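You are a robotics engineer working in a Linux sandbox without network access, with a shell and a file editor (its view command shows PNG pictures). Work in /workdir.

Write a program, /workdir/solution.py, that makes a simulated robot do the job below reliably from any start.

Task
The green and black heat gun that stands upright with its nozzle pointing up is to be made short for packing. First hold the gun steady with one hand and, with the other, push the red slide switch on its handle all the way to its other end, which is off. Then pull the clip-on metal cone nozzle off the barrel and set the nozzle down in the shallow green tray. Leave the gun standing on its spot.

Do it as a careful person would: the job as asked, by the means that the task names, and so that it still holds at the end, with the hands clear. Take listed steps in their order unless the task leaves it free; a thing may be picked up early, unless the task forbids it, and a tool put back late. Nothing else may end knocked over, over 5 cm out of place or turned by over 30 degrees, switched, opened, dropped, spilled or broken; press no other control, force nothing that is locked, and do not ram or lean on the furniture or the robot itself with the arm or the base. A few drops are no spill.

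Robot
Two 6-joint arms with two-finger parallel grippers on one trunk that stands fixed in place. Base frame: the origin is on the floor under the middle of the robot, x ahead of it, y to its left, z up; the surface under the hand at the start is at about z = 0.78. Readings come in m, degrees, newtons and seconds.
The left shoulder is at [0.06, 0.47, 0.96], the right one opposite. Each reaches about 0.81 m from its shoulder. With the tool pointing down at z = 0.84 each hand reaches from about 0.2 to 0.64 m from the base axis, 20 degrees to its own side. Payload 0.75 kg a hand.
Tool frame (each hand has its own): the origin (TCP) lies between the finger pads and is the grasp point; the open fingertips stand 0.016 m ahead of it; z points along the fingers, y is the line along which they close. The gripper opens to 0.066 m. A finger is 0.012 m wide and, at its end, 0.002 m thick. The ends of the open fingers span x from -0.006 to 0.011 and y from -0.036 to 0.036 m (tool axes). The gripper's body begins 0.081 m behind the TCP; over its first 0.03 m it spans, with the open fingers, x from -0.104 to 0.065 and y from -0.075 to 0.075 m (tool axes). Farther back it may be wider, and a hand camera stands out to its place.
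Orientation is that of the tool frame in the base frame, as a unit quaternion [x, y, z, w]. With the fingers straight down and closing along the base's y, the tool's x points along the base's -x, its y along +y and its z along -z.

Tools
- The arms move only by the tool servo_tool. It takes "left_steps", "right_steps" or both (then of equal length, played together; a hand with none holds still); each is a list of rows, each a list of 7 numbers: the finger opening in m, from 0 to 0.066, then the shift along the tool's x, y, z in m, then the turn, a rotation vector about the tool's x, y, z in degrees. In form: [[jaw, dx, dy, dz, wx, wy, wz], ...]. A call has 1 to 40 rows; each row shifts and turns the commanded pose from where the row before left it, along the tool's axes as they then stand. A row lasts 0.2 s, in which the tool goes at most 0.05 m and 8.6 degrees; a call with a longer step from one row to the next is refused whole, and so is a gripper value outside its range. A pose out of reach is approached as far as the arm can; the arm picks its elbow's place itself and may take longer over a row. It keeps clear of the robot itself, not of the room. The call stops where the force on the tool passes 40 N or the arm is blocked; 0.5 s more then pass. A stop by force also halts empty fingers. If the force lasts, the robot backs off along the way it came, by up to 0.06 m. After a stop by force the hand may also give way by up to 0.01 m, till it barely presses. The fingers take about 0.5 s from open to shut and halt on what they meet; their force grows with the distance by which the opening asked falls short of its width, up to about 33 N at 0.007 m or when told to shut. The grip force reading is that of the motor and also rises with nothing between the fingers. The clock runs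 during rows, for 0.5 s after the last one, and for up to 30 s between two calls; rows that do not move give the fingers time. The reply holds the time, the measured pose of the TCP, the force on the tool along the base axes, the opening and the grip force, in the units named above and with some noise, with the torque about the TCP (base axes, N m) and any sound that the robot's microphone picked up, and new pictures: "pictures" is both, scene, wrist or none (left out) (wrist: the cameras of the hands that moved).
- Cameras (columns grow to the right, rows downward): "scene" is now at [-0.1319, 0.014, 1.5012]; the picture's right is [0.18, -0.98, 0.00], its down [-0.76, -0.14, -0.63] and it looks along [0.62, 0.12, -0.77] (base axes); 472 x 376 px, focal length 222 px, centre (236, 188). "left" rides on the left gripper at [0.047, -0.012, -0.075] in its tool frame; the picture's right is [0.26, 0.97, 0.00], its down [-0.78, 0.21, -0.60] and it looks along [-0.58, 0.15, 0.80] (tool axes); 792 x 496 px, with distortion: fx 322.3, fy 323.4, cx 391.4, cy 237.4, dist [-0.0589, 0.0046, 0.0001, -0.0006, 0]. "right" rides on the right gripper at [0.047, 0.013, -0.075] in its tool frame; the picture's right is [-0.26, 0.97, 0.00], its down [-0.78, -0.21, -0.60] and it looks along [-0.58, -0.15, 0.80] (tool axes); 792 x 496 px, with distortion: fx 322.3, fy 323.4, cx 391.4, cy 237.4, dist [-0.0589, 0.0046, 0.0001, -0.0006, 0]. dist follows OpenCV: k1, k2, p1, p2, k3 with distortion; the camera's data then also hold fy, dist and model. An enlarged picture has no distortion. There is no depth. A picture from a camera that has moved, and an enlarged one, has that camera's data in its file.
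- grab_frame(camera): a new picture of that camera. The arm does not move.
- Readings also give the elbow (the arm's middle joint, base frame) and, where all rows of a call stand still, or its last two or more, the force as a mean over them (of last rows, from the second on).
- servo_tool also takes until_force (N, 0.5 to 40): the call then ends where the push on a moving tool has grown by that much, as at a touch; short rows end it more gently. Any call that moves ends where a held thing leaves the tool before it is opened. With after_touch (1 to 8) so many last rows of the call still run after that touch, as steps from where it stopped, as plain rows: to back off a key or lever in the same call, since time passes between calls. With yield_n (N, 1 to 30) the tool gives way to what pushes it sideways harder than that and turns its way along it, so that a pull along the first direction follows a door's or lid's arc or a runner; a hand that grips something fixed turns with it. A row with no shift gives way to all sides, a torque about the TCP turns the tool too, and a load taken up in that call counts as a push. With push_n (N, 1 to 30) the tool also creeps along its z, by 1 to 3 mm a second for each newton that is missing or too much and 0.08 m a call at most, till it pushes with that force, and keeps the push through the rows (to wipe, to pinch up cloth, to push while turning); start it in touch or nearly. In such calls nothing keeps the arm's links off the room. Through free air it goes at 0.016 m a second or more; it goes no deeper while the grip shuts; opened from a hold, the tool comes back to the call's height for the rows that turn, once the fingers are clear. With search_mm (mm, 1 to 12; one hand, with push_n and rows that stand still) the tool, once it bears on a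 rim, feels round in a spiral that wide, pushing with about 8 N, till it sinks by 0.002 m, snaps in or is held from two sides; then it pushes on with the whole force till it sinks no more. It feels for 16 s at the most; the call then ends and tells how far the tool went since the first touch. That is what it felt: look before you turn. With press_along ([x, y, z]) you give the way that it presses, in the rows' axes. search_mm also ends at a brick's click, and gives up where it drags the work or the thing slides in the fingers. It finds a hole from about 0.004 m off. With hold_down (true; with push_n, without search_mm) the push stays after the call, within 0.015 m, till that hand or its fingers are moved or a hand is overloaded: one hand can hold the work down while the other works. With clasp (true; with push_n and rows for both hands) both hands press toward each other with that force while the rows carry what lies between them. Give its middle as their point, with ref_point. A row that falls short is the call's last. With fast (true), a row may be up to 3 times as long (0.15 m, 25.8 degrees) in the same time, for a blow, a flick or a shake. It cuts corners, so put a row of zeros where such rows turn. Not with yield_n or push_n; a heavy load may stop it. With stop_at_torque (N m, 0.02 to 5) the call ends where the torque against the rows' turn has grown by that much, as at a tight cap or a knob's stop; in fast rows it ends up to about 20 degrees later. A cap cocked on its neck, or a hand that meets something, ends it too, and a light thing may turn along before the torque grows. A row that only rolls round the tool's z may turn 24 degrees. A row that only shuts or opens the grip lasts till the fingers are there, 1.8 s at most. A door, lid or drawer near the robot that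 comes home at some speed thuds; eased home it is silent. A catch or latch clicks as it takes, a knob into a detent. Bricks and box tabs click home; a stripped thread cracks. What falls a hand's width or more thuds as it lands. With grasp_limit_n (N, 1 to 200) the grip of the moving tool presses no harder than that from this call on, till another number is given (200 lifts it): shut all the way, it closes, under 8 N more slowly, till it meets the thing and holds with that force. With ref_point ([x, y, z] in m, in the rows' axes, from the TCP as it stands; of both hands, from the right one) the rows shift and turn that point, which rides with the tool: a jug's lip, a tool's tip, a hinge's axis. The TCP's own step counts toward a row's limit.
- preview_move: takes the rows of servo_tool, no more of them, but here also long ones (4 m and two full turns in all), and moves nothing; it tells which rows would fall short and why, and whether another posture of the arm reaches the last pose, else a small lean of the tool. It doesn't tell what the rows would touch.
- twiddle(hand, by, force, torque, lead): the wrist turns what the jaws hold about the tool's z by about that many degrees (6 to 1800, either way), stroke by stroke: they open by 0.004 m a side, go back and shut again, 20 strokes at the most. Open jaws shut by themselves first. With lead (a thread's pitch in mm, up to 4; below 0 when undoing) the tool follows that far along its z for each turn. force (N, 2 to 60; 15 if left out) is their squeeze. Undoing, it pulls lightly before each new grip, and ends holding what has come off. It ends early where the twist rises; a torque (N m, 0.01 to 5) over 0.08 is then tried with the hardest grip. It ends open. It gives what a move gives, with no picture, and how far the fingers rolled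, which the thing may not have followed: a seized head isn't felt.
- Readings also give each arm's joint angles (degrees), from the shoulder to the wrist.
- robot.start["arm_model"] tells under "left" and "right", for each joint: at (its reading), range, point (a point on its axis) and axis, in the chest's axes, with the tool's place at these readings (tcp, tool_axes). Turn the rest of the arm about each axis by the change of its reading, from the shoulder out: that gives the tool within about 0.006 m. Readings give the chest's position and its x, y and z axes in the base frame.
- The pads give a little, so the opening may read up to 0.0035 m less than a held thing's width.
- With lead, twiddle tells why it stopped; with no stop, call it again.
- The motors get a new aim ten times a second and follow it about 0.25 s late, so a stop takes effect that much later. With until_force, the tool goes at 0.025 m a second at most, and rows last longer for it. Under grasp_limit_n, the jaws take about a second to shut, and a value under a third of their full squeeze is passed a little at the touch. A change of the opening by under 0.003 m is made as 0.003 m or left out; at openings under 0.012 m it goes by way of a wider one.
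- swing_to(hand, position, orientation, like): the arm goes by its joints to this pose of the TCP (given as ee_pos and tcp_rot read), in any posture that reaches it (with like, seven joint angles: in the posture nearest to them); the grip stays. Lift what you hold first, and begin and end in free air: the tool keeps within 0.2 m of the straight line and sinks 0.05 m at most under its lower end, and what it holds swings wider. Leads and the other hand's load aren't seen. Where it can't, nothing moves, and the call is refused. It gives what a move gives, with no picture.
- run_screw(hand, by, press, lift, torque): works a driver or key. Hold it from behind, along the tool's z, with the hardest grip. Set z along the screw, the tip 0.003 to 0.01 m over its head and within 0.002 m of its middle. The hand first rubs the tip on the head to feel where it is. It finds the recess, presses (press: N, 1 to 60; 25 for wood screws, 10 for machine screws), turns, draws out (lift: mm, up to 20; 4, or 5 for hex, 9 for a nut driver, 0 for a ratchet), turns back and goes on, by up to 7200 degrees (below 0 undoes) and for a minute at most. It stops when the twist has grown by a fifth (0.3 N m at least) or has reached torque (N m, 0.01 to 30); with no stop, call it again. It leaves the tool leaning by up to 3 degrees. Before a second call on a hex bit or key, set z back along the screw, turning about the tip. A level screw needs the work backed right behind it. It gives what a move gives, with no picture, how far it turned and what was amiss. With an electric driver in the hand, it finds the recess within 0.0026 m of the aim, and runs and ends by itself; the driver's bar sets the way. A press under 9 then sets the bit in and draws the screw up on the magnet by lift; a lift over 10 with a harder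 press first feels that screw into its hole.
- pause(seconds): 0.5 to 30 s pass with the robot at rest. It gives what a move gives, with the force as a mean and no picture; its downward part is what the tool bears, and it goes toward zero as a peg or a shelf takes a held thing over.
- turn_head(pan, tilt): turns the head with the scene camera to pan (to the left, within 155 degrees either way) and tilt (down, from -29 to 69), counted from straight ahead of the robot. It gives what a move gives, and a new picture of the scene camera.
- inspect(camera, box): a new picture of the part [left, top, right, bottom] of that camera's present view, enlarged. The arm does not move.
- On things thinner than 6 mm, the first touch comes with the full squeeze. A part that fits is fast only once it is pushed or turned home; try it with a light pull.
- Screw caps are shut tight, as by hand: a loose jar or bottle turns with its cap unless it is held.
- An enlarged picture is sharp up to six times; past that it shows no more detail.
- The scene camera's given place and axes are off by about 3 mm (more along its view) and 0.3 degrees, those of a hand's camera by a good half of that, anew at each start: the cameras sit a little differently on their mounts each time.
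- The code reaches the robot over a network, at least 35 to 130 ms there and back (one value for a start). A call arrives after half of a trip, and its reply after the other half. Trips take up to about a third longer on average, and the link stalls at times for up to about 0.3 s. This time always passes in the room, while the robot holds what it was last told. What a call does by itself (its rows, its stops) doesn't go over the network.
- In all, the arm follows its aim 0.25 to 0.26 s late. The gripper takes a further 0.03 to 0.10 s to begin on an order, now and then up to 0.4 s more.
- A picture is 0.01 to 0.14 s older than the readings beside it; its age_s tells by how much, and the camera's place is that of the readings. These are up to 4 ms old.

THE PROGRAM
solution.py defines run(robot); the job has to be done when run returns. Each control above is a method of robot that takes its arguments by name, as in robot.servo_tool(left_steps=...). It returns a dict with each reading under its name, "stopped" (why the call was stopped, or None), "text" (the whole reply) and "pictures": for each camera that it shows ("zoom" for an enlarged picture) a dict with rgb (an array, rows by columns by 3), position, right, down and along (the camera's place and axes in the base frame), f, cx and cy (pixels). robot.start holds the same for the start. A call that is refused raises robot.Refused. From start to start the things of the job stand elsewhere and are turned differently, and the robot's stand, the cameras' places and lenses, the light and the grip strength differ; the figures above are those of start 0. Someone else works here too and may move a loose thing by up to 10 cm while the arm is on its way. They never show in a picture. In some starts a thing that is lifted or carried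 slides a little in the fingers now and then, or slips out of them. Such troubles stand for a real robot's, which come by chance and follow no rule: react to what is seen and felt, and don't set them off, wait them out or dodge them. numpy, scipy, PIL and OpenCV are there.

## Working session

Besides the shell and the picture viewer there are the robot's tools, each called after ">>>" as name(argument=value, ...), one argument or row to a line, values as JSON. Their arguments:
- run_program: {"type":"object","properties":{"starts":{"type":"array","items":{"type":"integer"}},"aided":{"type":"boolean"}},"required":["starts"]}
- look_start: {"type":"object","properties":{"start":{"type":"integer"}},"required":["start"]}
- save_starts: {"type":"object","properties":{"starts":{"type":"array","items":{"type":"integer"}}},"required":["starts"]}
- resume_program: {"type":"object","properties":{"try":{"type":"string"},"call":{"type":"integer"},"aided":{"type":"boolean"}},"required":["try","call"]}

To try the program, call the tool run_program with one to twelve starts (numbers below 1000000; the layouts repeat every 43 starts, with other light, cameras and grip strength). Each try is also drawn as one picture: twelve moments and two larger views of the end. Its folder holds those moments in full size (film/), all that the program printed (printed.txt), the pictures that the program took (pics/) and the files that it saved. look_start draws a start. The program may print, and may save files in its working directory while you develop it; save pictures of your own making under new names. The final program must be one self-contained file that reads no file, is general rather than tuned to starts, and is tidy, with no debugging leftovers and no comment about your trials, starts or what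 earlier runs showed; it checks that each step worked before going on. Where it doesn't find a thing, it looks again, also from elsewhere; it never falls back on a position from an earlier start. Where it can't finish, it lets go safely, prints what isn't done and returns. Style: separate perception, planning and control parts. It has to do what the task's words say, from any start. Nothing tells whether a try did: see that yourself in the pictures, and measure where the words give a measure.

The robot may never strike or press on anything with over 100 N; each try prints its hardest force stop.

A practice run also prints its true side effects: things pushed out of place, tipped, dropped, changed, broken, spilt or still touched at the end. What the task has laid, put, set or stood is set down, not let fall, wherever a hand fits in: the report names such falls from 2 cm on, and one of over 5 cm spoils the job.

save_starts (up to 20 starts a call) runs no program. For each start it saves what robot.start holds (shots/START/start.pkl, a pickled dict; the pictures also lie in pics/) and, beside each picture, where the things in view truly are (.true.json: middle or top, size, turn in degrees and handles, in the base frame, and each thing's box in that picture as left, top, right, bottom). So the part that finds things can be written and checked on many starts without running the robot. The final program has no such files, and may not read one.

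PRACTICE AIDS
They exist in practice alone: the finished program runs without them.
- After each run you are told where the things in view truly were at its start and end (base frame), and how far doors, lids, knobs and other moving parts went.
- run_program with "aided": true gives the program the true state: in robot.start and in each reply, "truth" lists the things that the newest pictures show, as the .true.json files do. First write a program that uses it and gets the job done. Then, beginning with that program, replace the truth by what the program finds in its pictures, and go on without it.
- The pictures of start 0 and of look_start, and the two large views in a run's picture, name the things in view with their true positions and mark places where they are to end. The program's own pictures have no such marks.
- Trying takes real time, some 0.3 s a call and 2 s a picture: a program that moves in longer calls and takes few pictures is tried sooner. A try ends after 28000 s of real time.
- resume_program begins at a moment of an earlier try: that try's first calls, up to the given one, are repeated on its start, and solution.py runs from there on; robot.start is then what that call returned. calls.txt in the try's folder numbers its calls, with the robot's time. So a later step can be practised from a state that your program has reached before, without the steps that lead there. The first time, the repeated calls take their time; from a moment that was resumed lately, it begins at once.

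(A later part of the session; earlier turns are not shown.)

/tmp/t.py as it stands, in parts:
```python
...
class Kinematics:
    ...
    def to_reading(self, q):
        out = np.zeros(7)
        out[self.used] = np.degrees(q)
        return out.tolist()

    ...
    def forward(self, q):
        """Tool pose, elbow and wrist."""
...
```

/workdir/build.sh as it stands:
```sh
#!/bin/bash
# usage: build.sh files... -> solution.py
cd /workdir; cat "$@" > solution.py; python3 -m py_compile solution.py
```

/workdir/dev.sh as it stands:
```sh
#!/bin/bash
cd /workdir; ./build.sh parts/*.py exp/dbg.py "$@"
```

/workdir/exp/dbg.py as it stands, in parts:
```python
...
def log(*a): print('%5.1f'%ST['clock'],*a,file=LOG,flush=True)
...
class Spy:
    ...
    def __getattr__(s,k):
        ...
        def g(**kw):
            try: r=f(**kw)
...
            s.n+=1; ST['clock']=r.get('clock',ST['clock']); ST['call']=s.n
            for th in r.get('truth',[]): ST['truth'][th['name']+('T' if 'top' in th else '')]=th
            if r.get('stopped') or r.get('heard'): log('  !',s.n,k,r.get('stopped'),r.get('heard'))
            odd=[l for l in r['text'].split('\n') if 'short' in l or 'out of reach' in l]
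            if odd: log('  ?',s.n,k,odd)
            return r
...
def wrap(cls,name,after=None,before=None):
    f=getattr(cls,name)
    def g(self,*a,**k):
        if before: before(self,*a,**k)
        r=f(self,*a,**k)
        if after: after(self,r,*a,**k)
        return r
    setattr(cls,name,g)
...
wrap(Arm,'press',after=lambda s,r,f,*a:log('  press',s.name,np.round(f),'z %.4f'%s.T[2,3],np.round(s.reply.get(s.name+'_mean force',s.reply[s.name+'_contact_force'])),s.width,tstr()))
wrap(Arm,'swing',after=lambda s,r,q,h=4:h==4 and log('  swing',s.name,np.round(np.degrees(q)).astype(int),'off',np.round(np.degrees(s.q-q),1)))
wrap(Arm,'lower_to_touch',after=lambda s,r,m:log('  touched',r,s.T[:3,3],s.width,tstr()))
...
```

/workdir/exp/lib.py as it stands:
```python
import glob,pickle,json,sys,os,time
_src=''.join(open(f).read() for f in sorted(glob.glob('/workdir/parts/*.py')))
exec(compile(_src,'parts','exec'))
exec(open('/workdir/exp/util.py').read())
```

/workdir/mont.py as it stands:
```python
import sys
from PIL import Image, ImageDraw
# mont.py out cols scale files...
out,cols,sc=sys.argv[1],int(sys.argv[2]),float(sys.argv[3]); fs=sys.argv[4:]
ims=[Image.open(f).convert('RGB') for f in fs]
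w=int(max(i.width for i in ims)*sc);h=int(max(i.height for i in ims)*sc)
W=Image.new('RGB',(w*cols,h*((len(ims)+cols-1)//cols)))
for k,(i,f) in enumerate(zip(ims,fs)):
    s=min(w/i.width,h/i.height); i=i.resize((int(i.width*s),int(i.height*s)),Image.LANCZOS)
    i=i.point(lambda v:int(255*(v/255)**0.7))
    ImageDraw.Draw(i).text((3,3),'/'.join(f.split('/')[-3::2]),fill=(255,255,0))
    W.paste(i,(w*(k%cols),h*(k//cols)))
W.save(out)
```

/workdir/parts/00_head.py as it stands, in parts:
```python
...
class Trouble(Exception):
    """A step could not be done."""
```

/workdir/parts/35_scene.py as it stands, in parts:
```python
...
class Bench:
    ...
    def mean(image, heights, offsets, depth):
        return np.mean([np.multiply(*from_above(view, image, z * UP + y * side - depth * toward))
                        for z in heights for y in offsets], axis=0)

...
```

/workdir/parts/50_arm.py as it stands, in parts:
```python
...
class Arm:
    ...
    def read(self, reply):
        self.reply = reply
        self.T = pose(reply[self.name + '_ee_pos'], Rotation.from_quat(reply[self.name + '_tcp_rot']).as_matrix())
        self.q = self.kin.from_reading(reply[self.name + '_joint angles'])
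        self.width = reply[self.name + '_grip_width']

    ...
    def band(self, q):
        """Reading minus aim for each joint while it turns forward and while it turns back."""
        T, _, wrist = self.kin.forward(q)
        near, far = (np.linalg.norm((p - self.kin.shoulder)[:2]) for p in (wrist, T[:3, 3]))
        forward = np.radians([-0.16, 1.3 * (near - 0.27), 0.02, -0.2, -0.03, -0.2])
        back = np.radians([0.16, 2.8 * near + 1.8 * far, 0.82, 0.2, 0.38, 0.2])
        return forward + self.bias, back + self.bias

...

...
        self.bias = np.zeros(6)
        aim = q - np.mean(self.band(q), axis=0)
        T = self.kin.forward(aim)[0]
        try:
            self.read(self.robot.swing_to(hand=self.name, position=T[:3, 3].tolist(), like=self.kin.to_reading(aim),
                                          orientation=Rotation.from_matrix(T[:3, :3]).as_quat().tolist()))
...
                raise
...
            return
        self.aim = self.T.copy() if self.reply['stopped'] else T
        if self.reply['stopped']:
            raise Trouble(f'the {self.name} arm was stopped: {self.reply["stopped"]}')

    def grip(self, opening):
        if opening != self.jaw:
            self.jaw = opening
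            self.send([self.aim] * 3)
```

```bash
cd /workdir && head -90 runs/022_start0/log.txt | tr -d '.'
```

```text
True [  27   15   95   87   49 -102] [  0 -20 120  40  40   0] [-0  1 -1  0  0 -0]
--
False [ -0 -19 119  40  40  -0] [ -1 -23 127 -90 -44  50] 
True [ -0 -19 119  40  40  -0] [ -0 -21 123 -25  -2  25] [ 0  1  0  7  1 -7]
False [ -0 -20 124 -18  -1  18] [ -1 -23 127 -90 -44  50] 
True [ -0 -20 124 -18  -1  18] [ -1 -21 125 -54 -23  34] [ 0  1 -0  1  1 -1]
True [ -1 -20 125 -53 -22  33] [ -1 -23 127 -90 -44  50] [ 0  1 -1 -0  0  0]
--
False [ -1 -22 126 -90 -44  51] [ -3 -29 117  35  42 -77] 
False [ -1 -22 126 -90 -44  51] [ -2 -25 122 -28  -1 -13] 
True [ -1 -22 126 -90 -44  51] [ -1 -23 124 -59 -22  19] [ 0  1  0 -1 -0  1]
True [ -1 -23 124 -60 -22  19] [ -2 -25 122 -28  -1 -13] [  0   1   0 -10  -0  10]
True [ -2 -24 122 -38  -1  -3] [ -3 -29 117  35  42 -77] [-0  0  1 -0 -1 -0]
--
False [ -4 -28 118  34  42 -77] [  5 -13 120  29 -59  40] 
False [ -4 -28 118  34  42 -77] [  1 -21 119  32  -8 -18] 
True [ -4 -28 118  34  42 -77] [ -1 -24 118  33  17 -48] [-0 -1 -0  0  1 -0]
True [ -2 -25 118  33  17 -48] [  1 -21 119  32  -8 -18] [-0 -1 -0 -2  0  2]
True [  0 -22 118  30  -8 -16] [  5 -13 120  29 -59  40] [-0 -1  0 -0  0  0]
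--
False [  5 -14 120  29 -58  40] [  4 -25 118   2  56  61] 
True [  5 -14 120  29 -58  40] [  4 -20 119  16  -1  51] [ 0  1 -0  3 -0 -3]
True [  4 -19 119  19  -1  48] [  4 -25 118   2  56  61] [ 0  1  0  0 -0 -0]
--
False [  4 -24 119   3  55  60] [  1  -7 120  43 -24 -87] 
True [  4 -24 119   3  55  60] [  2 -16 120  23  15 -13] [-0 -1 -0  0  1 -0]
False [  2 -16 119  23  16 -14] [  1  -7 120  43 -24 -87] 
True [  2 -16 119  23  16 -14] [  2 -12 120  33  -4 -50] [-0 -1 -0 -7  1  7]
True [  2 -13 119  26  -4 -44] [  1  -7 120  43 -24 -87] [ 0 -1 -0  1  0 -1]
--
False [  1  -8 120  44 -24 -88] [ -3  -8 124  77  46 -21] 
True [  1  -8 120  44 -24 -88] [ -1  -8 122  60  11 -54] [ 0  0 -0 -1 -0  0]
True [ -1  -8 122  60  11 -54] [ -3  -8 124  77  46 -21] [ 0  0 -0 -1 -0 -0]
--
False [ -3  -8 124  76  45 -21] [  8 -15 128 -14 -56  25] 
False [ -3  -8 124  76  45 -21] [  3 -11 126  31  -5   2] 
True [ -3  -8 124  76  45 -21] [ -0 -10 125  54  20  -9] [-0  1  0 -0  1  0]
True [ -0  -9 125  54  21  -9] [  3 -11 126  31  -5   2] [-0  1 -1  1  0 -1]
True [  2 -10 125  33  -5   1] [  8 -15 128 -14 -56  25] [-0  1 -0  0  0 -1]
--
False [  8 -14 127 -13 -55  24] [ 19 -18 124 -35  41 -62] 
True [  8 -14 127 -13 -55  24] [ 14 -16 126 -24  -7 -19] [-0  1  1 -0 -1  0]
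False [ 13 -15 126 -25  -8 -19] [ 19 -18 124 -35  41 -62] 
True [ 13 -15 126 -25  -8 -19] [ 16 -16 125 -30  17 -41] [-0  1  0  2 -1 -1]
True [ 16 -15 126 -29  16 -42] [ 19 -18 124 -35  41 -62] [-0  1  0  1 -1 -0]
--
False [ 19 -17 125 -34  40 -63] [ -6 -29 125 -10 -56  74] 
False [ 19 -17 125 -34  40 -63] [  6 -23 125 -22  -8   5] 
True [ 19 -17 125 -34  40 -63] [ 12 -20 125 -28  16 -29] [ 0  1 -0 -0  1  0]
True [ 12 -19 124 -29  17 -29] [  6 -23 125 -22  -8   5] [ 0  1 -0 -0  1 -0]
True [  6 -22 125 -22  -7   5] [ -6 -29 125 -10 -56  74] [ 0  1  0 -0  0  0]
--
False [ -6 -28 125 -10 -56  74] [  3  -6 123  58  36 -67] 
True [ -6 -28 125 -10 -56  74] [ -1 -17 124  24 -10   4] [-0 -1  0 -2  0  3]
False [ -2 -18 124  22 -10   6] [  3  -6 123  58  36 -67] 
True [ -2 -18 124  22 -10   6] [  1 -12 123  40  13 -30] [ 0 -1  0 -2 -0  2]
True [  1 -13 124  39  13 -29] [  3  -6 123  58  36 -67] [-0 -1  1 -0 -1  0]
--
False [  3  -7 123  58  36 -66] [ -4 -25 123 -85 -21  73] 
True [  3  -7 123  58  36 -66] [ -0 -16 123 -13   7   3] [-0  1  0  3 -0 -3]
False [ -1 -15 124 -10   7   1] [ -4 -25 123 -85 -21  73] 
True [ -1 -15 124 -10   7   1] [ -2 -20 123 -48  -7  37] [ 0  1  0  1  0 -0]
True [ -2 -19 123 -47  -6  36] [ -4 -25 123 -85 -21  73] [ 0  1 -0 -1  0  1]
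--
False [ -4 -25 122 -86 -20  74] [ -7 -19 121  26  40  96] 
False [ -4 -25 122 -86 -20  74] [ -5 -22 122 -30  10  85] 
True [ -4 -25 122 -86 -20  74] [ -4 -23 122 -58  -5  79] [ 0 -1  0 -0 -1 -0]
True [ -4 -24 122 -58  -6  79] [ -5 -22 122 -30  10  85] [ 0 -1  1 -0 -0  0]
True [ -5 -22 122 -30  10  85] [ -7 -19 121  26  40  96] [-0 -0 -0 -1 -0  0]
--
False [ -7 -19 120  26  40  96] [ 16 -16 123   1 -59 -60] 
False [ -7 -19 120  26  40  96] [  5 -17 122  14  -9  18] 
True [ -7 -19 120  26  40  96] [ -1 -18 121  20  15  57] [-0 -0 -1  1  0 -1]
True [ -1 -19 121  20  16  57] [  5 -17 122  14  -9  18] [-0 -1 -0 -2  0  2]
True [  5 -18 121  12  -9  20] [ 16 -16 123   1 -59 -60] [-0  1  0  0 -0  0]
--
False [ 16 -15 123   2 -59 -60] [ 14 -16 113 -45  57  63] 
True [ 16 -15 123   2 -59 -60] [ 15 -15 118 -22  -1   1] [ 0  1  1 -4 -1  4]
False [ 15 -15 119 -26  -2   5] [ 14 -16 113 -45  57  63] 
True [ 15 -15 119 -26  -2   5] [ 15 -15 116 -35  28  34] [ 0  1  1  0 -0 -0]
True [ 15 -15 116 -35  27  34] [ 14 -16 113 -45  57  63] [ 0  1  0  1 -0 -1]
--
False [ 14 -15 113 -44  57  62] [-10 -23 112  72 -24 -97] 
True [ 14 -15 113 -44  57  62] [  2 -19 113  14  16 -18] [ 0 -0  0 -1  0  1]
False [  2 -19 113  13  17 -17] [-10 -23 112  72 -24 -97] 
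True [  2 -19 113  13  17 -17] [ -4 -21 112  43  -4 -57] [ -0   1   0 -13   1  12]
False [ -4 -20 113  30  -3 -45] [-10 -23 112  72 -24 -97] 
True [ -4 -20 113  30  -3 -45] [ -7 -21 112  51 -14 -71] [-0  1  0 -1  1  1]
True [ -7 -20 113  50 -13 -70] [-10 -23 112  72 -24 -97] [ 0  1  0  0  0 -0]
--
```

```bash
cd /workdir && python3 - <<'EOF'
s=open('parts/50_arm.py').read()
a=s.index('    def swing'); b=s.index('    def grip')
s=s[:a]+'''    def swing(self, q, halvings=4):
        """Goes to a posture by the joints, in shorter pieces if the robot finds no way."""
        self.bias = np.zeros(6)
        aim = q - np.mean(self.band(q), axis=0)
        T = self.kin.forward(aim)[0]
        try:
            self.read(self.robot.swing_to(hand=self.name, position=T[:3, 3].tolist(), like=self.kin.to_reading(aim),
                                          orientation=Rotation.from_matrix(T[:3, :3]).as_quat().tolist()))
        except self.robot.Refused:
            if not halvings:
                raise
            self.swing((self.q + q) / 2, halvings - 1)
            self.swing(q, halvings - 1)
            return
        self.aim = self.T.copy() if self.reply['stopped'] else T
        if self.reply['stopped']:
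            raise Trouble(f'the {self.name} arm was stopped: {self.reply["stopped"]}')

'''+s[b:]
open('parts/50_arm.py','w').write(s)
s=open('exp/dbg.py').read()
s=s.replace("wrap(Arm,'swing',after=lambda s,r,q:log(","wrap(Arm,'swing',after=lambda s,r,q,h=4:h==4 and log(").replace("except s.Refused as e: log('REFUSED',k,e); raise","except s.Refused as e: k!='swing_to' and log('REFUSED',k,e); raise")
open('exp/dbg.py','w').write(s)
EOF
(python3 exp/t14.py $(seq 0 15) > /tmp/a.txt &  python3 exp/t14.py $(seq 16 31) > /tmp/b.txt; wait; cat /tmp/a.txt /tmp/b.txt | sed 's/ q5 -\?[0-9]*//g'); ./dev.sh
```

```text
1008 0.4983785152435303
0 hdir -164 cost 1.3 right 0.3(az92 p12 r-0) push 0.0 0.0(az-44 p15 r-40) | right pull 1.0 0.6(az-78 p16 r-0) lay 1.5(az8 p40 r0) 1.6s
1 hdir -93 cost 7.7 left 1.8(az-77 p-0 r0) push 0.0 0.0(az12 p15 r-60) | right pull 4.2 4.0(az-77 p-0 r0) lay 2.0(az-68 p80 r180) 0.8s
2 hdir 128 cost 1.3 right 0.2(az92 p12 r-0) push 0.0 0.0(az-82 p55 r20) | right pull 1.0 0.8(az-85 p16 r-0) lay 1.3(az-13 p40 r0) 1.6s
3 hdir 15 cost 0.9 right 0.2(az25 p-0 r0) push 0.1 0.1(az-90 p15 r60) | right pull 0.6 0.3(az-95 p24 r0) lay 1.1(az-3 p40 r0) 0.9s
4 hdir -87 cost 2.0 left 0.0(az-53 p12 r0) push 0.0 0.0(az48 p25 r-80) | right pull 0.3 0.0(az-83 p40 r-0) lay 0.4(az-115 p45 r0) 1.2s
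5 hdir 103 cost 3.7 right 0.2(az99 p12 r-0) push 0.2 0.2(az-32 p25 r80) | right pull 3.4 3.0(az-73 p-0 r0) lay 2.0(az-54 p80 r180) 1.2s
6 hdir 160 cost 3.6 right 1.6(az31 p-0 r0) push 0.2 0.1(az-80 p15 r20) | right pull 1.9 1.5(az-92 p8 r0) lay 2.0(az-73 p75 r180) 1.5s
7 hdir 19 cost 1.5 right 0.1(az81 p12 r0) push 0.1 0.1(az-86 p15 r-20) | right pull 1.3 1.0(az-95 p16 r0) lay 1.5(az2 p40 r0) 0.8s
8 hdir 110 cost inf right 0.6s
9 hdir -95 cost 1.9 left 0.0(az-55 p12 r-0) push 0.0 0.0(az55 p25 r140) | right pull 0.3 0.0(az-100 p40 r-0) lay 0.5(az-85 p55 r-0) 1.4s
10 hdir 158 cost 4.1 right 0.2(az99 p12 r-0) push 0.1 0.1(az-82 p15 r-40) | right pull 3.9 3.5(az-73 p-0 r0) lay 2.4(az-65 p70 r180) 1.2s
11 hdir -139 cost 0.6 right 0.2(az94 p-0 r180) push 0.1 0.1(az-34 p15 r-60) | right pull 0.4 0.3(az-79 p24 r-0) lay 1.1(az18 p45 r0) 1.5s
12 hdir 94 cost inf right 0.6s
13 hdir 2 cost 0.8 right 0.1(az73 p12 r-0) push 0.1 0.1(az-103 p15 r60) | right pull 0.6 0.3(az-99 p24 r-0) lay 1.1(az-58 p40 r0) 1.0s
14 hdir -47 cost 2.3 left 0.1(az-56 p12 r-0) push 0.0 0.0(az148 p55 r180) | right pull 0.6 0.5(az-101 p24 r-0) lay 1.1(az15 p40 r-0) 0.9s
15 hdir -73 cost 2.1 left 0.1(az-51 p12 r0) push 0.0 0.0(az47 p15 r-60) | right pull 0.4 0.1(az-81 p32 r0) lay 0.6(az46 p45 r0) 0.9s
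1008 0.4901406764984131
16 hdir 13 cost 0.4 right 0.2(az105 p-0 r0) push 0.1 0.1(az-92 p15 r60) | right pull 0.1 0.0(az-81 p40 r-0) lay 0.5(az-69 p55 r-0) 1.1s
17 hdir -66 cost 2.0 left 0.0(az-49 p12 r0) push 0.0 0.0(az39 p15 r-60) | right pull 0.3 0.0(az-94 p40 r0) lay 0.5(az46 p55 r0) 0.9s
18 hdir -136 cost 4.2 right 1.3(az87 p12 r-0) push 0.2 0.2(az-31 p15 r-60) | right pull 2.7 2.2(az-78 p8 r-0) lay 2.0(az-54 p75 r180) 1.4s
19 hdir -171 cost 2.1 right 0.2(az73 p-0 r180) push 0.2 0.2(az-51 p15 r40) | right pull 1.8 1.5(az-75 p8 r0) lay 2.0(az-83 p75 r180) 1.4s
20 hdir -135 cost inf right 0.7s
21 hdir -33 cost 2.5 left 0.8(az-67 p-0 r0) push 0.1 0.1(az117 p55 r20) | left pull 0.1 0.1(az104 p40 r0) lay None 0.8s
22 hdir -171 cost 3.9 right 0.7(az101 p12 r0) push 0.2 0.2(az-51 p15 r-100) | right pull 3.0 2.8(az-77 p-0 r0) lay 2.0(az-86 p80 r180) 1.3s
23 hdir -129 cost 0.5 right 0.2(az88 p12 r-0) push 0.1 0.1(az-24 p15 r-80) | right pull 0.3 0.0(az-93 p40 r0) lay 0.5(az15 p55 r0) 1.5s
24 hdir -92 cost 2.5 left 0.1(az-69 p12 r0) push 0.1 0.1(az13 p15 r-80) | right pull 0.7 0.4(az-84 p24 r0) lay 1.1(az25 p40 r-0) 1.0s
25 hdir -116 cost 2.3 left 0.5(az-56 p-0 r0) push 0.1 0.1(az19 p25 r-20) | right pull 1.6 1.4(az-71 p-0 r0) lay 2.0(az-76 p80 r180) 1.1s
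26 hdir -128 cost 1.7 right 0.2(az90 p12 r0) push 0.2 0.2(az-23 p15 r-60) | right pull 1.2 0.9(az-80 p16 r-0) lay 1.4(az-95 p40 r0) 1.4s
27 hdir -124 cost 4.2 left 0.3(az-94 p-0 r180) push 0.1 0.1(az26 p25 r-60) | right pull 1.8 1.4(az-94 p8 r0) lay 2.0(az-103 p75 r180) 1.1s
28 hdir -131 cost 0.4 right 0.2(az101 p-0 r180) push 0.1 0.1(az-26 p15 r-60) | right pull 0.1 0.0(az-85 p40 r0) lay 0.7(az15 p50 r0) 1.5s
29 hdir -58 cost 3.2 left 0.1(az-54 p12 r-0) push 0.2 0.2(az62 p15 r-100) | right pull 0.5 0.3(az-69 p24 r-0) lay 1.1(az41 p45 r-0) 0.6s
30 hdir 15 cost 0.8 left 0.1(az-72 p-0 r0) push 0.1 0.1(az135 p25 r-140) | left pull 0.1 0.1(az115 p40 r0) lay None 1.0s
31 hdir -53 cost inf right 0.6s
```

>>> run_program(
  starts=[0,4],
  aided=true,
)

```text
start 0: the program ran to its end; ended at 291 s after 265 calls; force stops 0; side effects: none; picture: runs/023_start0/film.png
truly, at the start (base frame, m): standing heat gun middle [0.431, -0.027, 0.906], turned -74.0 degrees; standing heat gun switch middle [0.42, -0.03, 0.868], slid to 0.016 (shut 0.0, open 0.016); clip-on cone nozzle middle [0.493, -0.009, 1.046], turned -74.0 degrees; passed tray top [0.36, 0.246, 0.784], turned 5.0 degrees; passed tray middle [0.36, 0.246, 0.795], turned 5.0 degrees
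truly, at the end (base frame, m): standing heat gun middle [0.413, -0.057, 0.906], turned -69.0 degrees; standing heat gun switch middle [0.416, -0.055, 0.874], slid to 0.0 (shut 0.0, open 0.016); clip-on cone nozzle middle [0.365, 0.234, 0.814], turned 12.0 degrees; passed tray top [0.362, 0.244, 0.784], turned 5.0 degrees; parts tray middle [0.39, -0.419, 0.84], turned 89.0 degrees
truly, parts that move: standing heat gun switch slides from 0 (shut) to 16 (open) mm: 16 at the start, -0 to 16 on the way, 0 at the end
trouble: the left camera does not show the work where it should be
trouble: the left camera does not show the work where it should be
trouble: there is no room for the second hand
trouble: the nozzle is not in sight
trouble: the nozzle is not in sight
Not done: the nozzle is not in the tray (the nozzle is not in sight).

start 4: the program ran to its end; ended at 317 s after 273 calls; force stops 0; side effects: none; picture: runs/023_start4/film.png
truly, at the start (base frame, m): standing heat gun middle [0.404, -0.045, 0.906], turned 3.0 degrees; standing heat gun switch middle [0.405, -0.056, 0.868], slid to 0.016 (shut 0.0, open 0.016); clip-on cone nozzle middle [0.401, 0.02, 1.046], turned 3.0 degrees; passed tray top [0.363, 0.216, 0.784], turned -116.0 degrees; passed tray middle [0.363, 0.216, 0.795], turned -116.0 degrees
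truly, at the end (base frame, m): standing heat gun middle [0.386, -0.039, 0.906], turned -11.0 degrees; standing heat gun switch middle [0.386, -0.035, 0.874], slid to 0.0 (shut 0.0, open 0.016); clip-on cone nozzle middle [0.398, 0.024, 1.046], turned -11.0 degrees; passed tray top [0.363, 0.216, 0.784], turned -116.0 degrees; parts tray middle [0.44, -0.45, 0.84], turned 89.0 degrees; tied cord bundle middle [0.689, -0.592, 1.335], turned 80.0 degrees
truly, parts that move: standing heat gun switch slides from 0 (shut) to 16 (open) mm: 16 at the start, -0 to 16 on the way, 0 at the end
trouble: the left camera does not show the work where it should be
trouble: the left camera does not show the work where it should be
trouble: the left camera does not show the work where it should be
trouble: the left camera does not show the work where it should be
trouble: the left camera does not show the work where it should be
Not done: the nozzle is not in the tray (the left camera does not show the work where it should be).
```

```bash
cd /workdir && cat > lg.sh <<'EOF'
#!/bin/bash
# compact log: lg.sh run [from [to]]
sed -e 's/\[ */[/g; s/  */ /g; s/\. / /g; s/\.\]/]/g; s/, / /g; s/0\.\([0-9]\)/.\1/g' runs/$1/log.txt | grep -v ' swing ' | awk -v a=${2:-0} -v b=${3:-9999} '{t=$1+0} t>=a && t<=b' | cut -c1-${W:-170}
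EOF
sed -i 's#s/0\\.\\(\[0-9\]\\)/.\\1/g#s/\\([^0-9]\\)0\\.\\([0-9]\\)/\\1.\\2/g#' lg.sh; chmod +x lg.sh; ./lg.sh 023_start0 55 | grep -v 'ov [0-9]* [lr] .[5-9]'
```

```text
 55.3 ! 53 servo_tool None click
 55.3 ov 18 l .48 59 1 [.2 .1 -0 ] [-0 .1 .1] F [-4 1 -11] g[.429 -.032 .906] y-73.0 t0 sw.0072 n[.491 -.013 1.046] t0
 55.3 force 4
 56.6 ! 55 servo_tool None click
 56.6 ov 19 l .43 63 4 [-.8 -.2 .2] [-.4 -.5 -.4] F [-4 -0 -12] g[.429 -.032 .906] y-73.0 t0 sw-.0 n[.491 -.013 1.046] t0
 56.6 force 4
 58.0 ov 20 l .39 53 4 [1.8 -4.5 -5.5] [2.4 .5 1.1] F [-5 -4 -11] g[.429 -.032 .906] y-73.0 t0 sw-.0 n[.491 -.013 1.046] t0
 58.0 force 4
 59.3 ov 21 l .47 62 4 [-2.7 .4 3.8] [.3 1.4 -.3] F [-18 15 6] g[.429 -.032 .906] y-73.0 t0 sw-.0 n[.491 -.013 1.046] t0
 59.3 force 6
 60.7 pushed .0153
 64.7 switch seen None g[.429 -.032 .906] y-73.0 t0 sw.0 n[.491 -.013 1.046] t0
 67.0 pull_nozzle call 67
 67.0 approach left .6(az-79 p16 r-0) q[37 28 73 79 40 -89]
 72.2 grip left .066 .0656 .0 g[.429 -.032 .906] y-73.0 t0 sw.0 n[.491 -.013 1.046] t0
 83.8 arrived call 84 g[.429 -.032 .906] y-73.0 t0 sw.0 n[.491 -.013 1.046] t0
 85.2 grip left .0 .0386 32.8 g[.428 -.032 .906] y-73.0 t0 sw.0 n[.49 -.013 1.046] t0
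 86.6 press left [0 0 10] z 1.0431 [-3 5 -8] .0386 g[.429 -.033 .906] y-73.0 t1 sw.0 n[.492 -.014 1.053] t3
 87.9 press left [0 0 12] z 1.0451 [-1 4 -11] .0386 g[.429 -.034 .906] y-73.0 t1 sw.0 n[.493 -.014 1.055] t4
 89.3 press left [0 0 14] z 1.0626 [3 -1 -5] .0327 g[.428 -.034 .906] y-73.0 t0 sw.0 n[.493 -.012 1.055] t7
 90.2 press left [0 0 0] z 1.0628 [-15 12 0] .0327 g[.428 -.034 .906] y-73.0 t0 sw.0 n[.493 -.012 1.055] t7
 91.2 press right [-0 -0 -16] z .9571 [3 5 22] .0575 g[.426 -.037 .906] y-72.0 t0 sw.0 n[.49 -.014 1.056] t6
 92.2 press left [0 0 0] z 1.0629 [-8 5 0] .0327 g[.426 -.037 .906] y-72.0 t0 sw.0 n[.49 -.014 1.056] t6
 93.5 grip left .066 .0656 .1 g[.426 -.037 .906] y-72.0 t0 sw.0 n[.49 -.014 1.056] t6
 96.5 pull_nozzle call 93
 96.5 approach left .6(az-79 p16 r-0) q[37 28 73 79 40 -89]
 97.5 grip left .066 .0656 .1 g[.426 -.037 .906] y-72.0 t0 sw.0 n[.49 -.014 1.056] t6
 99.4 ov 28 l .44 49 3 [17.9 4.2 14.8] [-2.7 4.2 1.9] F [12 -8 -3] 
102.3 TROUBLE the left camera does not show the work where it should be g[.426 -.037 .906] y-72.0 t0 sw.0 n[.49 -.015 1.056] t6
102.3 clear_hands call 100
103.5 press left [0 0 0] z 1.0609 [-7 4 -1] .0656 g[.426 -.037 .906] y-72.0 t0 sw.0 n[.49 -.015 1.056] t6
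103.5 grip left .066 .0656 .0 g[.426 -.037 .906] y-72.0 t0 sw.0 n[.49 -.015 1.056] t6
108.9 press right [0 0 0] z .9567 [-3 -1 -0] .0575 g[.425 -.037 .906] y-72.0 t0 sw.0 n[.489 -.015 1.056] t6
110.1 grip right .066 .0659 .1 g[.425 -.037 .906] y-72.0 t0 sw.0 n[.489 -.015 1.056] t6
119.0 survey call 109
120.1 scene ov 30 .59 140 [.4812 -.025 ] yaw -73.6 g[.424 -.04 .906] y-73.0 t0 sw.0 n[.489 -.019 1.056] t6
120.1 pull_nozzle call 111
120.1 clear_hands call 111
120.1 approach right .2(az92 p12 r0) q[31 40 81 -86 -59 61]
127.1 grip right .066 .0659 .0 g[.424 -.04 .906] y-73.0 t0 sw.0 n[.489 -.019 1.056] t6
128.0 ov 31 r .45 83 3 [12.8 16.5 14.8] [-.7 .7 -1.2] F [-16 -4 2] 
130.4 ov 32 r .42 97 1 [-1.9 -5.1 -0 ] [-.2 -.1 0 ] F [-16 -10 2] 
132.1 ov 33 r .43 113 4 [-.9 -0 .6] [1.4 .5 -.1] F [-15 -10 3] 
136.3 ov 34 r .38 87 2 [-.5 -2.1 -1.4] [-0 .2 -0 ] F [19 11 -5] 
140.4 ov 35 r .42 101 1 [0 .2 -.4] [0 -.1 0 ] F [-17 -9 2] 
140.4 arrived call 129 g[.424 -.04 .906] y-73.0 t0 sw.0 n[.489 -.019 1.056] t6
141.9 grip right .0 .0543 33.0 g[.424 -.04 .906] y-73.0 t0 sw.0 n[.489 -.019 1.056] t6
141.9 ov 36 r .42 92 4 [.7 -.6 -2.1] [.6 -.5 0 ] F [-1 -1 4] 
143.3 press right [-0 -0 -16] z .9702 [6 4 21] .0543 g[.421 -.044 .906] y-72.0 t0 sw.0 n[.485 -.022 1.056] t6
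143.3 scene ov 37 .68 108 [.4773 -.0281] yaw -72.7 g[.421 -.044 .906] y-72.0 t0 sw.0 n[.485 -.022 1.056] t6
143.3 approach left .7(az-80 p16 r0) q[39 29 72 78 40 -89]
146.2 grip left .066 .0656 .1 g[.421 -.044 .906] y-72.0 t0 sw.0 n[.485 -.022 1.056] t6
150.3 TROUBLE the left camera does not show the work where it should be g[.421 -.044 .906] y-72.0 t0 sw.0 n[.485 -.022 1.056] t6
150.3 clear_hands call 139
151.5 press left [0 0 0] z 1.0604 [-8 4 -2] .0656 g[.421 -.044 .906] y-72.0 t0 sw.0 n[.485 -.022 1.056] t6
151.5 grip left .066 .0656 .2 g[.421 -.044 .906] y-72.0 t0 sw.0 n[.485 -.022 1.056] t6
156.9 press right [0 0 0] z .9701 [-2 -2 0] .0543 g[.421 -.044 .906] y-72.0 t0 sw.0 n[.485 -.022 1.056] t6
158.3 grip right .066 .0659 .0 g[.421 -.044 .906] y-72.0 t0 sw.0 n[.485 -.022 1.056] t6
166.2 survey call 147
167.3 scene ov 40 .59 141 [.4777 -.0276] yaw -72.6 g[.421 -.044 .906] y-72.0 t0 sw.0 n[.485 -.022 1.056] t6
167.3 pull_nozzle call 149
167.3 clear_hands call 149
167.3 approach right .2(az92 p12 r0) q[31 39 82 -85 -59 61]
174.2 grip right .066 .0659 .2 g[.421 -.044 .906] y-72.0 t0 sw.0 n[.485 -.022 1.056] t6
175.2 ov 41 r .41 76 3 [12.1 7.1 1.3] [-.6 .4 -.6] F [-15 -4 2] 
177.4 ov 42 r .44 97 4 [-.4 4.2 12.8] [0 .4 -.1] F [-15 -9 3] 
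181.2 ov 43 r .45 114 1 [-1.4 -.3 1.1] [.9 .4 -0 ] F [17 12 -6] 
185.4 ov 44 r .42 95 4 [.1 -1.6 -1 ] [-.3 .6 -.7] F [15 9 -6] 
188.5 ov 45 r .41 98 4 [-.1 -.4 -.9] [.4 -.5 .5] F [-4 -2 0] 
188.5 arrived call 168 g[.421 -.044 .906] y-72.0 t0 sw.0 n[.485 -.022 1.056] t6
190.2 grip right .0 .0543 32.9 g[.421 -.044 .906] y-72.0 t0 sw.0 n[.485 -.022 1.056] t7
190.2 ov 46 r .48 102 4 [.4 -1.2 -3.2] [.8 -.8 -.5] F [-8 -4 -0] 
191.6 press right [-0 -0 -16] z .9708 [17 11 20] .0543 g[.417 -.048 .906] y-71.0 t0 sw.0 n[.481 -.025 1.056] t6
191.6 scene ov 47 .67 109 [.4736 -.0305] yaw -71.6 g[.417 -.048 .906] y-71.0 t0 sw.0 n[.481 -.025 1.056] t6
191.6 TROUBLE there is no room for the second hand g[.417 -.048 .906] y-71.0 t0 sw.0 n[.481 -.025 1.056] t6
191.6 clear_hands call 172
193.2 press right [0 0 0] z .9706 [0 -1 -3] .0543 g[.417 -.048 .906] y-71.0 t0 sw.0 n[.48 -.025 1.056] t6
194.6 grip right .066 .0659 .1 g[.417 -.048 .906] y-71.0 t0 sw.0 n[.48 -.025 1.056] t6
202.3 survey call 177
203.3 scene ov 48 .58 139 [.473 -.0312] yaw -71.6 g[.417 -.048 .906] y-71.0 t0 sw.0 n[.48 -.025 1.056] t6
203.3 pull_nozzle call 179
203.3 clear_hands call 179
203.3 approach right .2(az92 p12 r-0) q[31 38 84 -85 -59 60]
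210.3 grip right .066 .0659 .0 g[.417 -.048 .906] y-71.0 t0 sw.0 n[.48 -.025 1.056] t6
211.3 ov 49 r .42 80 3 [12.2 7.2 1.5] [-.6 .5 -.7] F [-16 -4 2] 
213.4 ov 50 r .46 106 1 [-.4 1.9 1.1] [.2 -.3 -0 ] F [-13 -7 2] 
217.0 ov 51 r .43 106 1 [-.4 -2.2 -.6] [-0 .1 -.1] F [4 4 -8] 
221.2 ov 52 r .41 94 4 [-.4 -.4 .7] [1.2 .2 2 ] F [-2 -0 -9] 
225.2 ov 53 r .35 84 4 [.2 1.3 1.8] [.5 -.1 1.4] F [14 8 -6] 
227.4 ov 54 r .36 84 4 [0 .8 2.6] [1.5 -.6 -.4] F [-17 -9 4] 
227.4 arrived call 202 g[.417 -.048 .906] y-71.0 t0 sw.0 n[.481 -.025 1.056] t6
229.0 grip right .0 .0564 32.8 g[.419 -.047 .906] y-72.0 t0 sw.0 n[.483 -.025 1.056] t7
229.0 ov 55 r .38 88 4 [1.8 .9 1.2] [0 -0 -.2] F [-2 -2 3] 
230.4 press right [-0 -0 -16] z .9615 [-3 1 21] .0564 g[.415 -.051 .906] y-71.0 t0 sw.0 n[.479 -.027 1.056] t7
230.4 scene ov 56 .67 117 [.4715 -.0336] yaw -71.2 g[.415 -.051 .906] y-71.0 t0 sw.0 n[.479 -.027 1.056] t7
230.4 approach left .7(az-81 p16 r0) q[39 29 72 78 40 -88]
233.3 grip left .066 .0656 .1 g[.415 -.051 .906] y-71.0 t0 sw.0 n[.479 -.027 1.056] t7
239.4 arrived call 215 g[.415 -.051 .906] y-71.0 t0 sw.0 n[.479 -.027 1.056] t7
240.9 grip left .0 .0386 33.1 g[.415 -.051 .906] y-71.0 t0 sw.0 n[.477 -.027 1.055] t6
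242.7 ! 217 servo_tool None pop
242.7 press left [0 0 10] z 1.0666 [2 -1 -2] .0313 g[.415 -.052 .906] y-71.0 t0 sw.0 n[.481 -.022 1.058] t18
243.7 press left [0 0 0] z 1.0686 [-9 11 -1] .0313 g[.415 -.052 .906] y-71.0 t0 sw.0 n[.482 -.022 1.06] t18
244.6 press right [-0 -0 -16] z .9607 [-1 4 20] .0567 g[.413 -.055 .906] y-70.0 t0 sw.0 n[.481 -.024 1.061] t18
248.8 lay_nozzle call 221
248.8 laying 1.5 1.5(az7 p40 r-0) q[54 25 131 84 -42 -32]
265.7 touched True [.3947 .2407 .8118] .0313 g[.413 -.056 .906] y-70.0 t0 sw.0 n[.38 .236 .818] t14
267.1 grip left .066 .0659 .1 g[.413 -.056 .906] y-70.0 t0 sw.0 n[.365 .234 .814] t0
268.0 press left [0 0 0] z .7963 [0 -2 0] .0659 g[.413 -.056 .906] y-70.0 t0 sw.0 n[.365 .234 .814] t0
270.4 clear_hands call 240
275.9 press right [0 0 0] z .9609 [2 2 1] .0567 g[.413 -.057 .906] y-69.0 t0 sw.0 n[.365 .234 .814] t0
277.3 grip right .066 .0659 .0 g[.413 -.057 .906] y-69.0 t0 sw.0 n[.365 .234 .814] t0
285.1 survey call 247
286.2 scene ov 61 .61 124 [.4682 -.037 ] yaw -69.7 g[.413 -.057 .906] y-69.0 t0 sw.0 n[.365 .234 .814] t0
286.2 clear_hands call 249
286.2 find_nozzle call 249
286.2 TROUBLE the nozzle is not in sight g[.413 -.057 .906] y-69.0 t0 sw.0 n[.365 .234 .814] t0
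286.2 clear_hands call 255
286.2 survey call 255
288.9 scene ov 62 .66 135 [.4681 -.0369] yaw -69.6 g[.413 -.057 .906] y-69.0 t0 sw.0 n[.365 .234 .814] t0
288.9 clear_hands call 257
288.9 find_nozzle call 257
288.9 TROUBLE the nozzle is not in sight g[.413 -.057 .906] y-69.0 t0 sw.0 n[.365 .234 .814] t0
288.9 clear_hands call 263
288.9 end cpu 23 g[.413 -.057 .906] y-69.0 t0 sw.0 n[.365 .234 .814] t0
```

```bash
cd /workdir && ./lg.sh 023_start4 0 175 | grep -v 'ov [0-9]* [lr] .[5-9]' | sed 's/ n\[.*//' | head -75
```

```text
 .0 clear_hands call None
 3.9 survey call 2
 5.2 scene ov 1 .78 195 [.4067 .0123] yaw 2.3 g[.404 -.045 .906] y3.0 t0 sw.016
 5.2 switch_off call 4
 5.2 clear_hands call 4
 5.2 approach left .0(az-53 p12 r0) q[53 23 112 0 -33 0]
 12.6 grip left .066 .0659 .0 g[.404 -.045 .906] y3.0 t0 sw.016
 21.4 ov 4 l .45 116 1 [-.6 -1.8 1.8] [-.3 .1 -.2] F [1 -2 4] 
 25.8 ov 5 l .45 108 1 [.5 -1.1 1 ] [-.3 -.5 -.1] F [10 -12 -8] 
 27.9 ov 6 l .45 106 4 [-.7 -0 -.4] [.2 .3 -.4] F [-8 11 5] 
 27.9 arrived call 24 g[.404 -.045 .906] y3.0 t0 sw.016
 29.6 grip left .0 .0588 33.4 g[.402 -.046 .906] y2.0 t0 sw.016
 29.6 ov 7 l .42 92 1 [-1.1 -1.5 .7] [-0 -.1 -.1] F [-6 8 3] 
 30.8 press left [-0 -0 -16] z .9512 [2 -4 14] .0588 g[.403 -.046 .906] y3.0 t0 sw.016
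 30.8 scene ov 8 .72 158 [.4056 .0113] yaw 2.5 g[.403 -.046 .906] y3.0 t0 sw.016
 30.8 approach right .0(az47 p25 r-80) q[51 24 122 7 -31 -84]
 37.5 grip right .0 .0 25.8 g[.403 -.046 .906] y3.0 t0 sw.016
 52.5 arrived call 49 g[.403 -.046 .906] y3.0 t0 sw.016
 55.2 force 2
 56.5 force 4
 57.9 force 6
 59.2 ! 58 servo_tool None click
 59.2 force 6
 60.6 ov 20 r .45 68 1 [-.8 1.1 .7] [-.3 -.2 .6] F [-9 -10 3] g[.403 -.046 .906] y3.0 t0 sw.0077
 60.6 pushed .0232
 63.7 switch seen .0055000000000000005 g[.403 -.046 .906] y3.0 t0 sw.0078
 75.2 force 2
 76.5 force 4
 77.9 ! 81 servo_tool None click
 77.9 force 4
 79.2 force 4
 80.6 force 6
 81.9 pushed .0172
 85.0 switch seen None g[.404 -.044 .906] y3.0 t0 sw.0
 87.2 pull_nozzle call 92
 87.2 clear_hands call 92
 92.5 press left [0 0 0] z .9509 [-1 6 -3] .0588 g[.404 -.045 .906] y3.0 t0 sw.0
 94.0 grip left .066 .0659 .1 g[.404 -.045 .906] y3.0 t0 sw.0
101.1 approach right .2(az99 p12 r-0) q[38 37 87 -84 -60 58]
108.2 grip right .066 .0657 .0 g[.404 -.045 .906] y3.0 t0 sw.0
113.1 ov 35 r .47 111 1 [-1.9 6.2 .5] [-.4 -.2 0 ] F [-13 -11 5] 
120.2 ov 37 r .49 116 1 [-.2 -.3 -.5] [.2 -.1 -.2] F [-11 -11 3] 
120.2 arrived call 116 g[.397 -.032 .906] y-6.0 t0 sw.0
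121.7 grip right .0 .058 33.5 g[.397 -.031 .906] y-6.0 t0 sw.0
121.7 ov 38 r .48 100 4 [.9 1.1 -.1] [.7 .4 -2 ] F [-11 -10 3] 
123.2 press right [-0 -0 -16] z .9568 [8 10 20] .0582 g[.396 -.036 .906] y-5.0 t0 sw.0
123.2 scene ov 39 .77 130 [.407 .0214] yaw -5.2 g[.396 -.036 .906] y-5.0 t0 sw.0
123.2 approach left .0(az-67 p40 r-0) q[47 12 84 25 39 -34]
125.8 grip left .066 .0659 .1 g[.396 -.036 .906] y-5.0 t0 sw.0
127.0 TROUBLE the left camera does not show the work where it should be g[.396 -.036 .906] y-5.0 t0 sw.0
127.0 ov 40 l .49 21 3 [5.1 6.2 2.2] [-0 .4 .5] F [1 -0 4] 
127.0 clear_hands call 123
128.2 press left [0 0 0] z 1.0961 [0 -1 -2] .0659 g[.396 -.036 .906] y-5.0 t0 sw.0
128.2 grip left .066 .0659 .1 g[.396 -.036 .906] y-5.0 t0 sw.0
132.5 press right [0 0 0] z .9564 [4 4 -1] .058 g[.396 -.036 .906] y-5.0 t0 sw.0
133.9 grip right .066 .0659 .1 g[.396 -.036 .906] y-5.0 t0 sw.0
141.7 survey call 131
142.7 scene ov 41 .79 201 [.4068 .0202] yaw -5.2 g[.396 -.037 .906] y-5.0 t0 sw.0
142.7 pull_nozzle call 133
142.7 clear_hands call 133
142.7 approach right .2(az100 p12 r0) q[39 38 84 -85 -59 59]
149.7 grip right .066 .0659 .1 g[.396 -.037 .906] y-5.0 t0 sw.0
156.2 ov 45 r .48 104 1 [-.5 1.1 1.1] [-.7 -.1 -0 ] F [-13 -12 3] 
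159.4 ov 46 r .43 97 1 [.2 -.3 -.4] [.3 -.1 -0 ] F [10 10 -6] 
159.4 arrived call 147 g[.393 -.033 .906] y-8.0 t0 sw.0
161.0 grip right .0 .0578 33.1 g[.394 -.033 .906] y-8.0 t0 sw.0
161.0 ov 47 r .42 89 1 [-.1 .6 -0 ] [1 .5 .1] F [11 11 -1] 
162.3 press right [-0 -0 -16] z .9576 [1 3 19] .0578 g[.392 -.038 .906] y-7.0 t0 sw.0
162.3 scene ov 48 .77 134 [.4057 .0193] yaw -7.0 g[.392 -.038 .906] y-7.0 t0 sw.0
162.3 approach left .0(az-68 p40 r0) q[47 12 83 25 39 -34]
164.9 grip left .066 .0659 .1 g[.392 -.038 .906] y-7.0 t0 sw.0
166.1 TROUBLE the left camera does not show the work where it should be g[.392 -.038 .906] y-7.0 t0 sw.0
166.1 clear_hands call 154
167.3 press left [0 0 0] z 1.0952 [1 -0 -0] .0659 g[.392 -.038 .906] y-7.0 t0 sw.0
167.3 grip left .066 .0659 .1 g[.392 -.038 .906] y-7.0 t0 sw.0
```

```bash
cd /workdir && r=runs/023_start4; python3 mont.py m1.png 3 0.6 $r/ov009.jpg $r/ov013.jpg $r/ov020.jpg $r/ov021.jpg $r/ov032.jpg $r/ov040.jpg $r/ov034.jpg $r/ov035.jpg $r/ov036.jpg runs/023_start0/ov022.jpg runs/023_start0/ov028.jpg runs/023_start0/ov029.jpg; ./lg.sh 023_start4 38 64 | sed 's/ n\[.*//; s/g\[.*t0//'
```

```text
 38.8 ov 9 r .63 107 3 [1.8 2.3 -11.5] [-3.3 .4 -.9] F [-0 2 6] 
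 41.1 ov 10 r .67 94 1 [.7 3.4 3 ] [.1 .7 -.2] F [-7 -7 4] 
 44.8 ov 11 r .71 79 1 [.2 -.4 2.9] [.1 0 -.3] F [5 3 -6] 
 47.2 ov 12 r .50 50 1 [.2 1.2 1 ] [.5 -.5 1 ] F [-2 -3 5] 
 48.3 ov 13 r .51 53 1 [.1 -.7 .9] [.6 -.1 .3] F [1 3 7] 
 52.5 ov 14 r .57 59 1 [.1 -.1 -.2] [.2 -.2 .1] F [0 1 -12] 
 52.5 arrived call 49  sw.016
 53.8 ov 15 r .54 52 1 [-.2 -.4 .3] [-.2 -0 -.6] F [-10 -11 4]  sw.0159
 55.2 ov 16 r .81 74 1 [-1 -.7 -.5] [-.7 .3 -.7] F [-0 -5 -12]  sw.0159
 55.2 force 2
 56.5 ov 17 r .73 69 1 [.1 .1 -.7] [-.6 .2 -.6] F [-0 -7 -12]  sw.0158
 56.5 force 4
 57.9 ov 18 r .71 65 1 [-.3 .2 -.1] [-.3 .1 -.2] F [-1 -9 -12]  sw.0156
 57.9 force 6
 59.2 ! 58 servo_tool None click
 59.2 ov 19 r .55 82 1 [-.3 1.2 .4] [.3 -.1 .2] F [-2 -2 -12]  sw.0077
 59.2 force 6
 60.6 ov 20 r .45 68 1 [-.8 1.1 .7] [-.3 -.2 .6] F [-9 -10 3]  sw.0077
 60.6 pushed .0232
 63.7 ov 21 r .66 91 1 [-.2 .7 -2.4] [-.8 .1 -.4] F [8 10 -9] 
 63.7 switch seen .0055000000000000005  sw.0078
```

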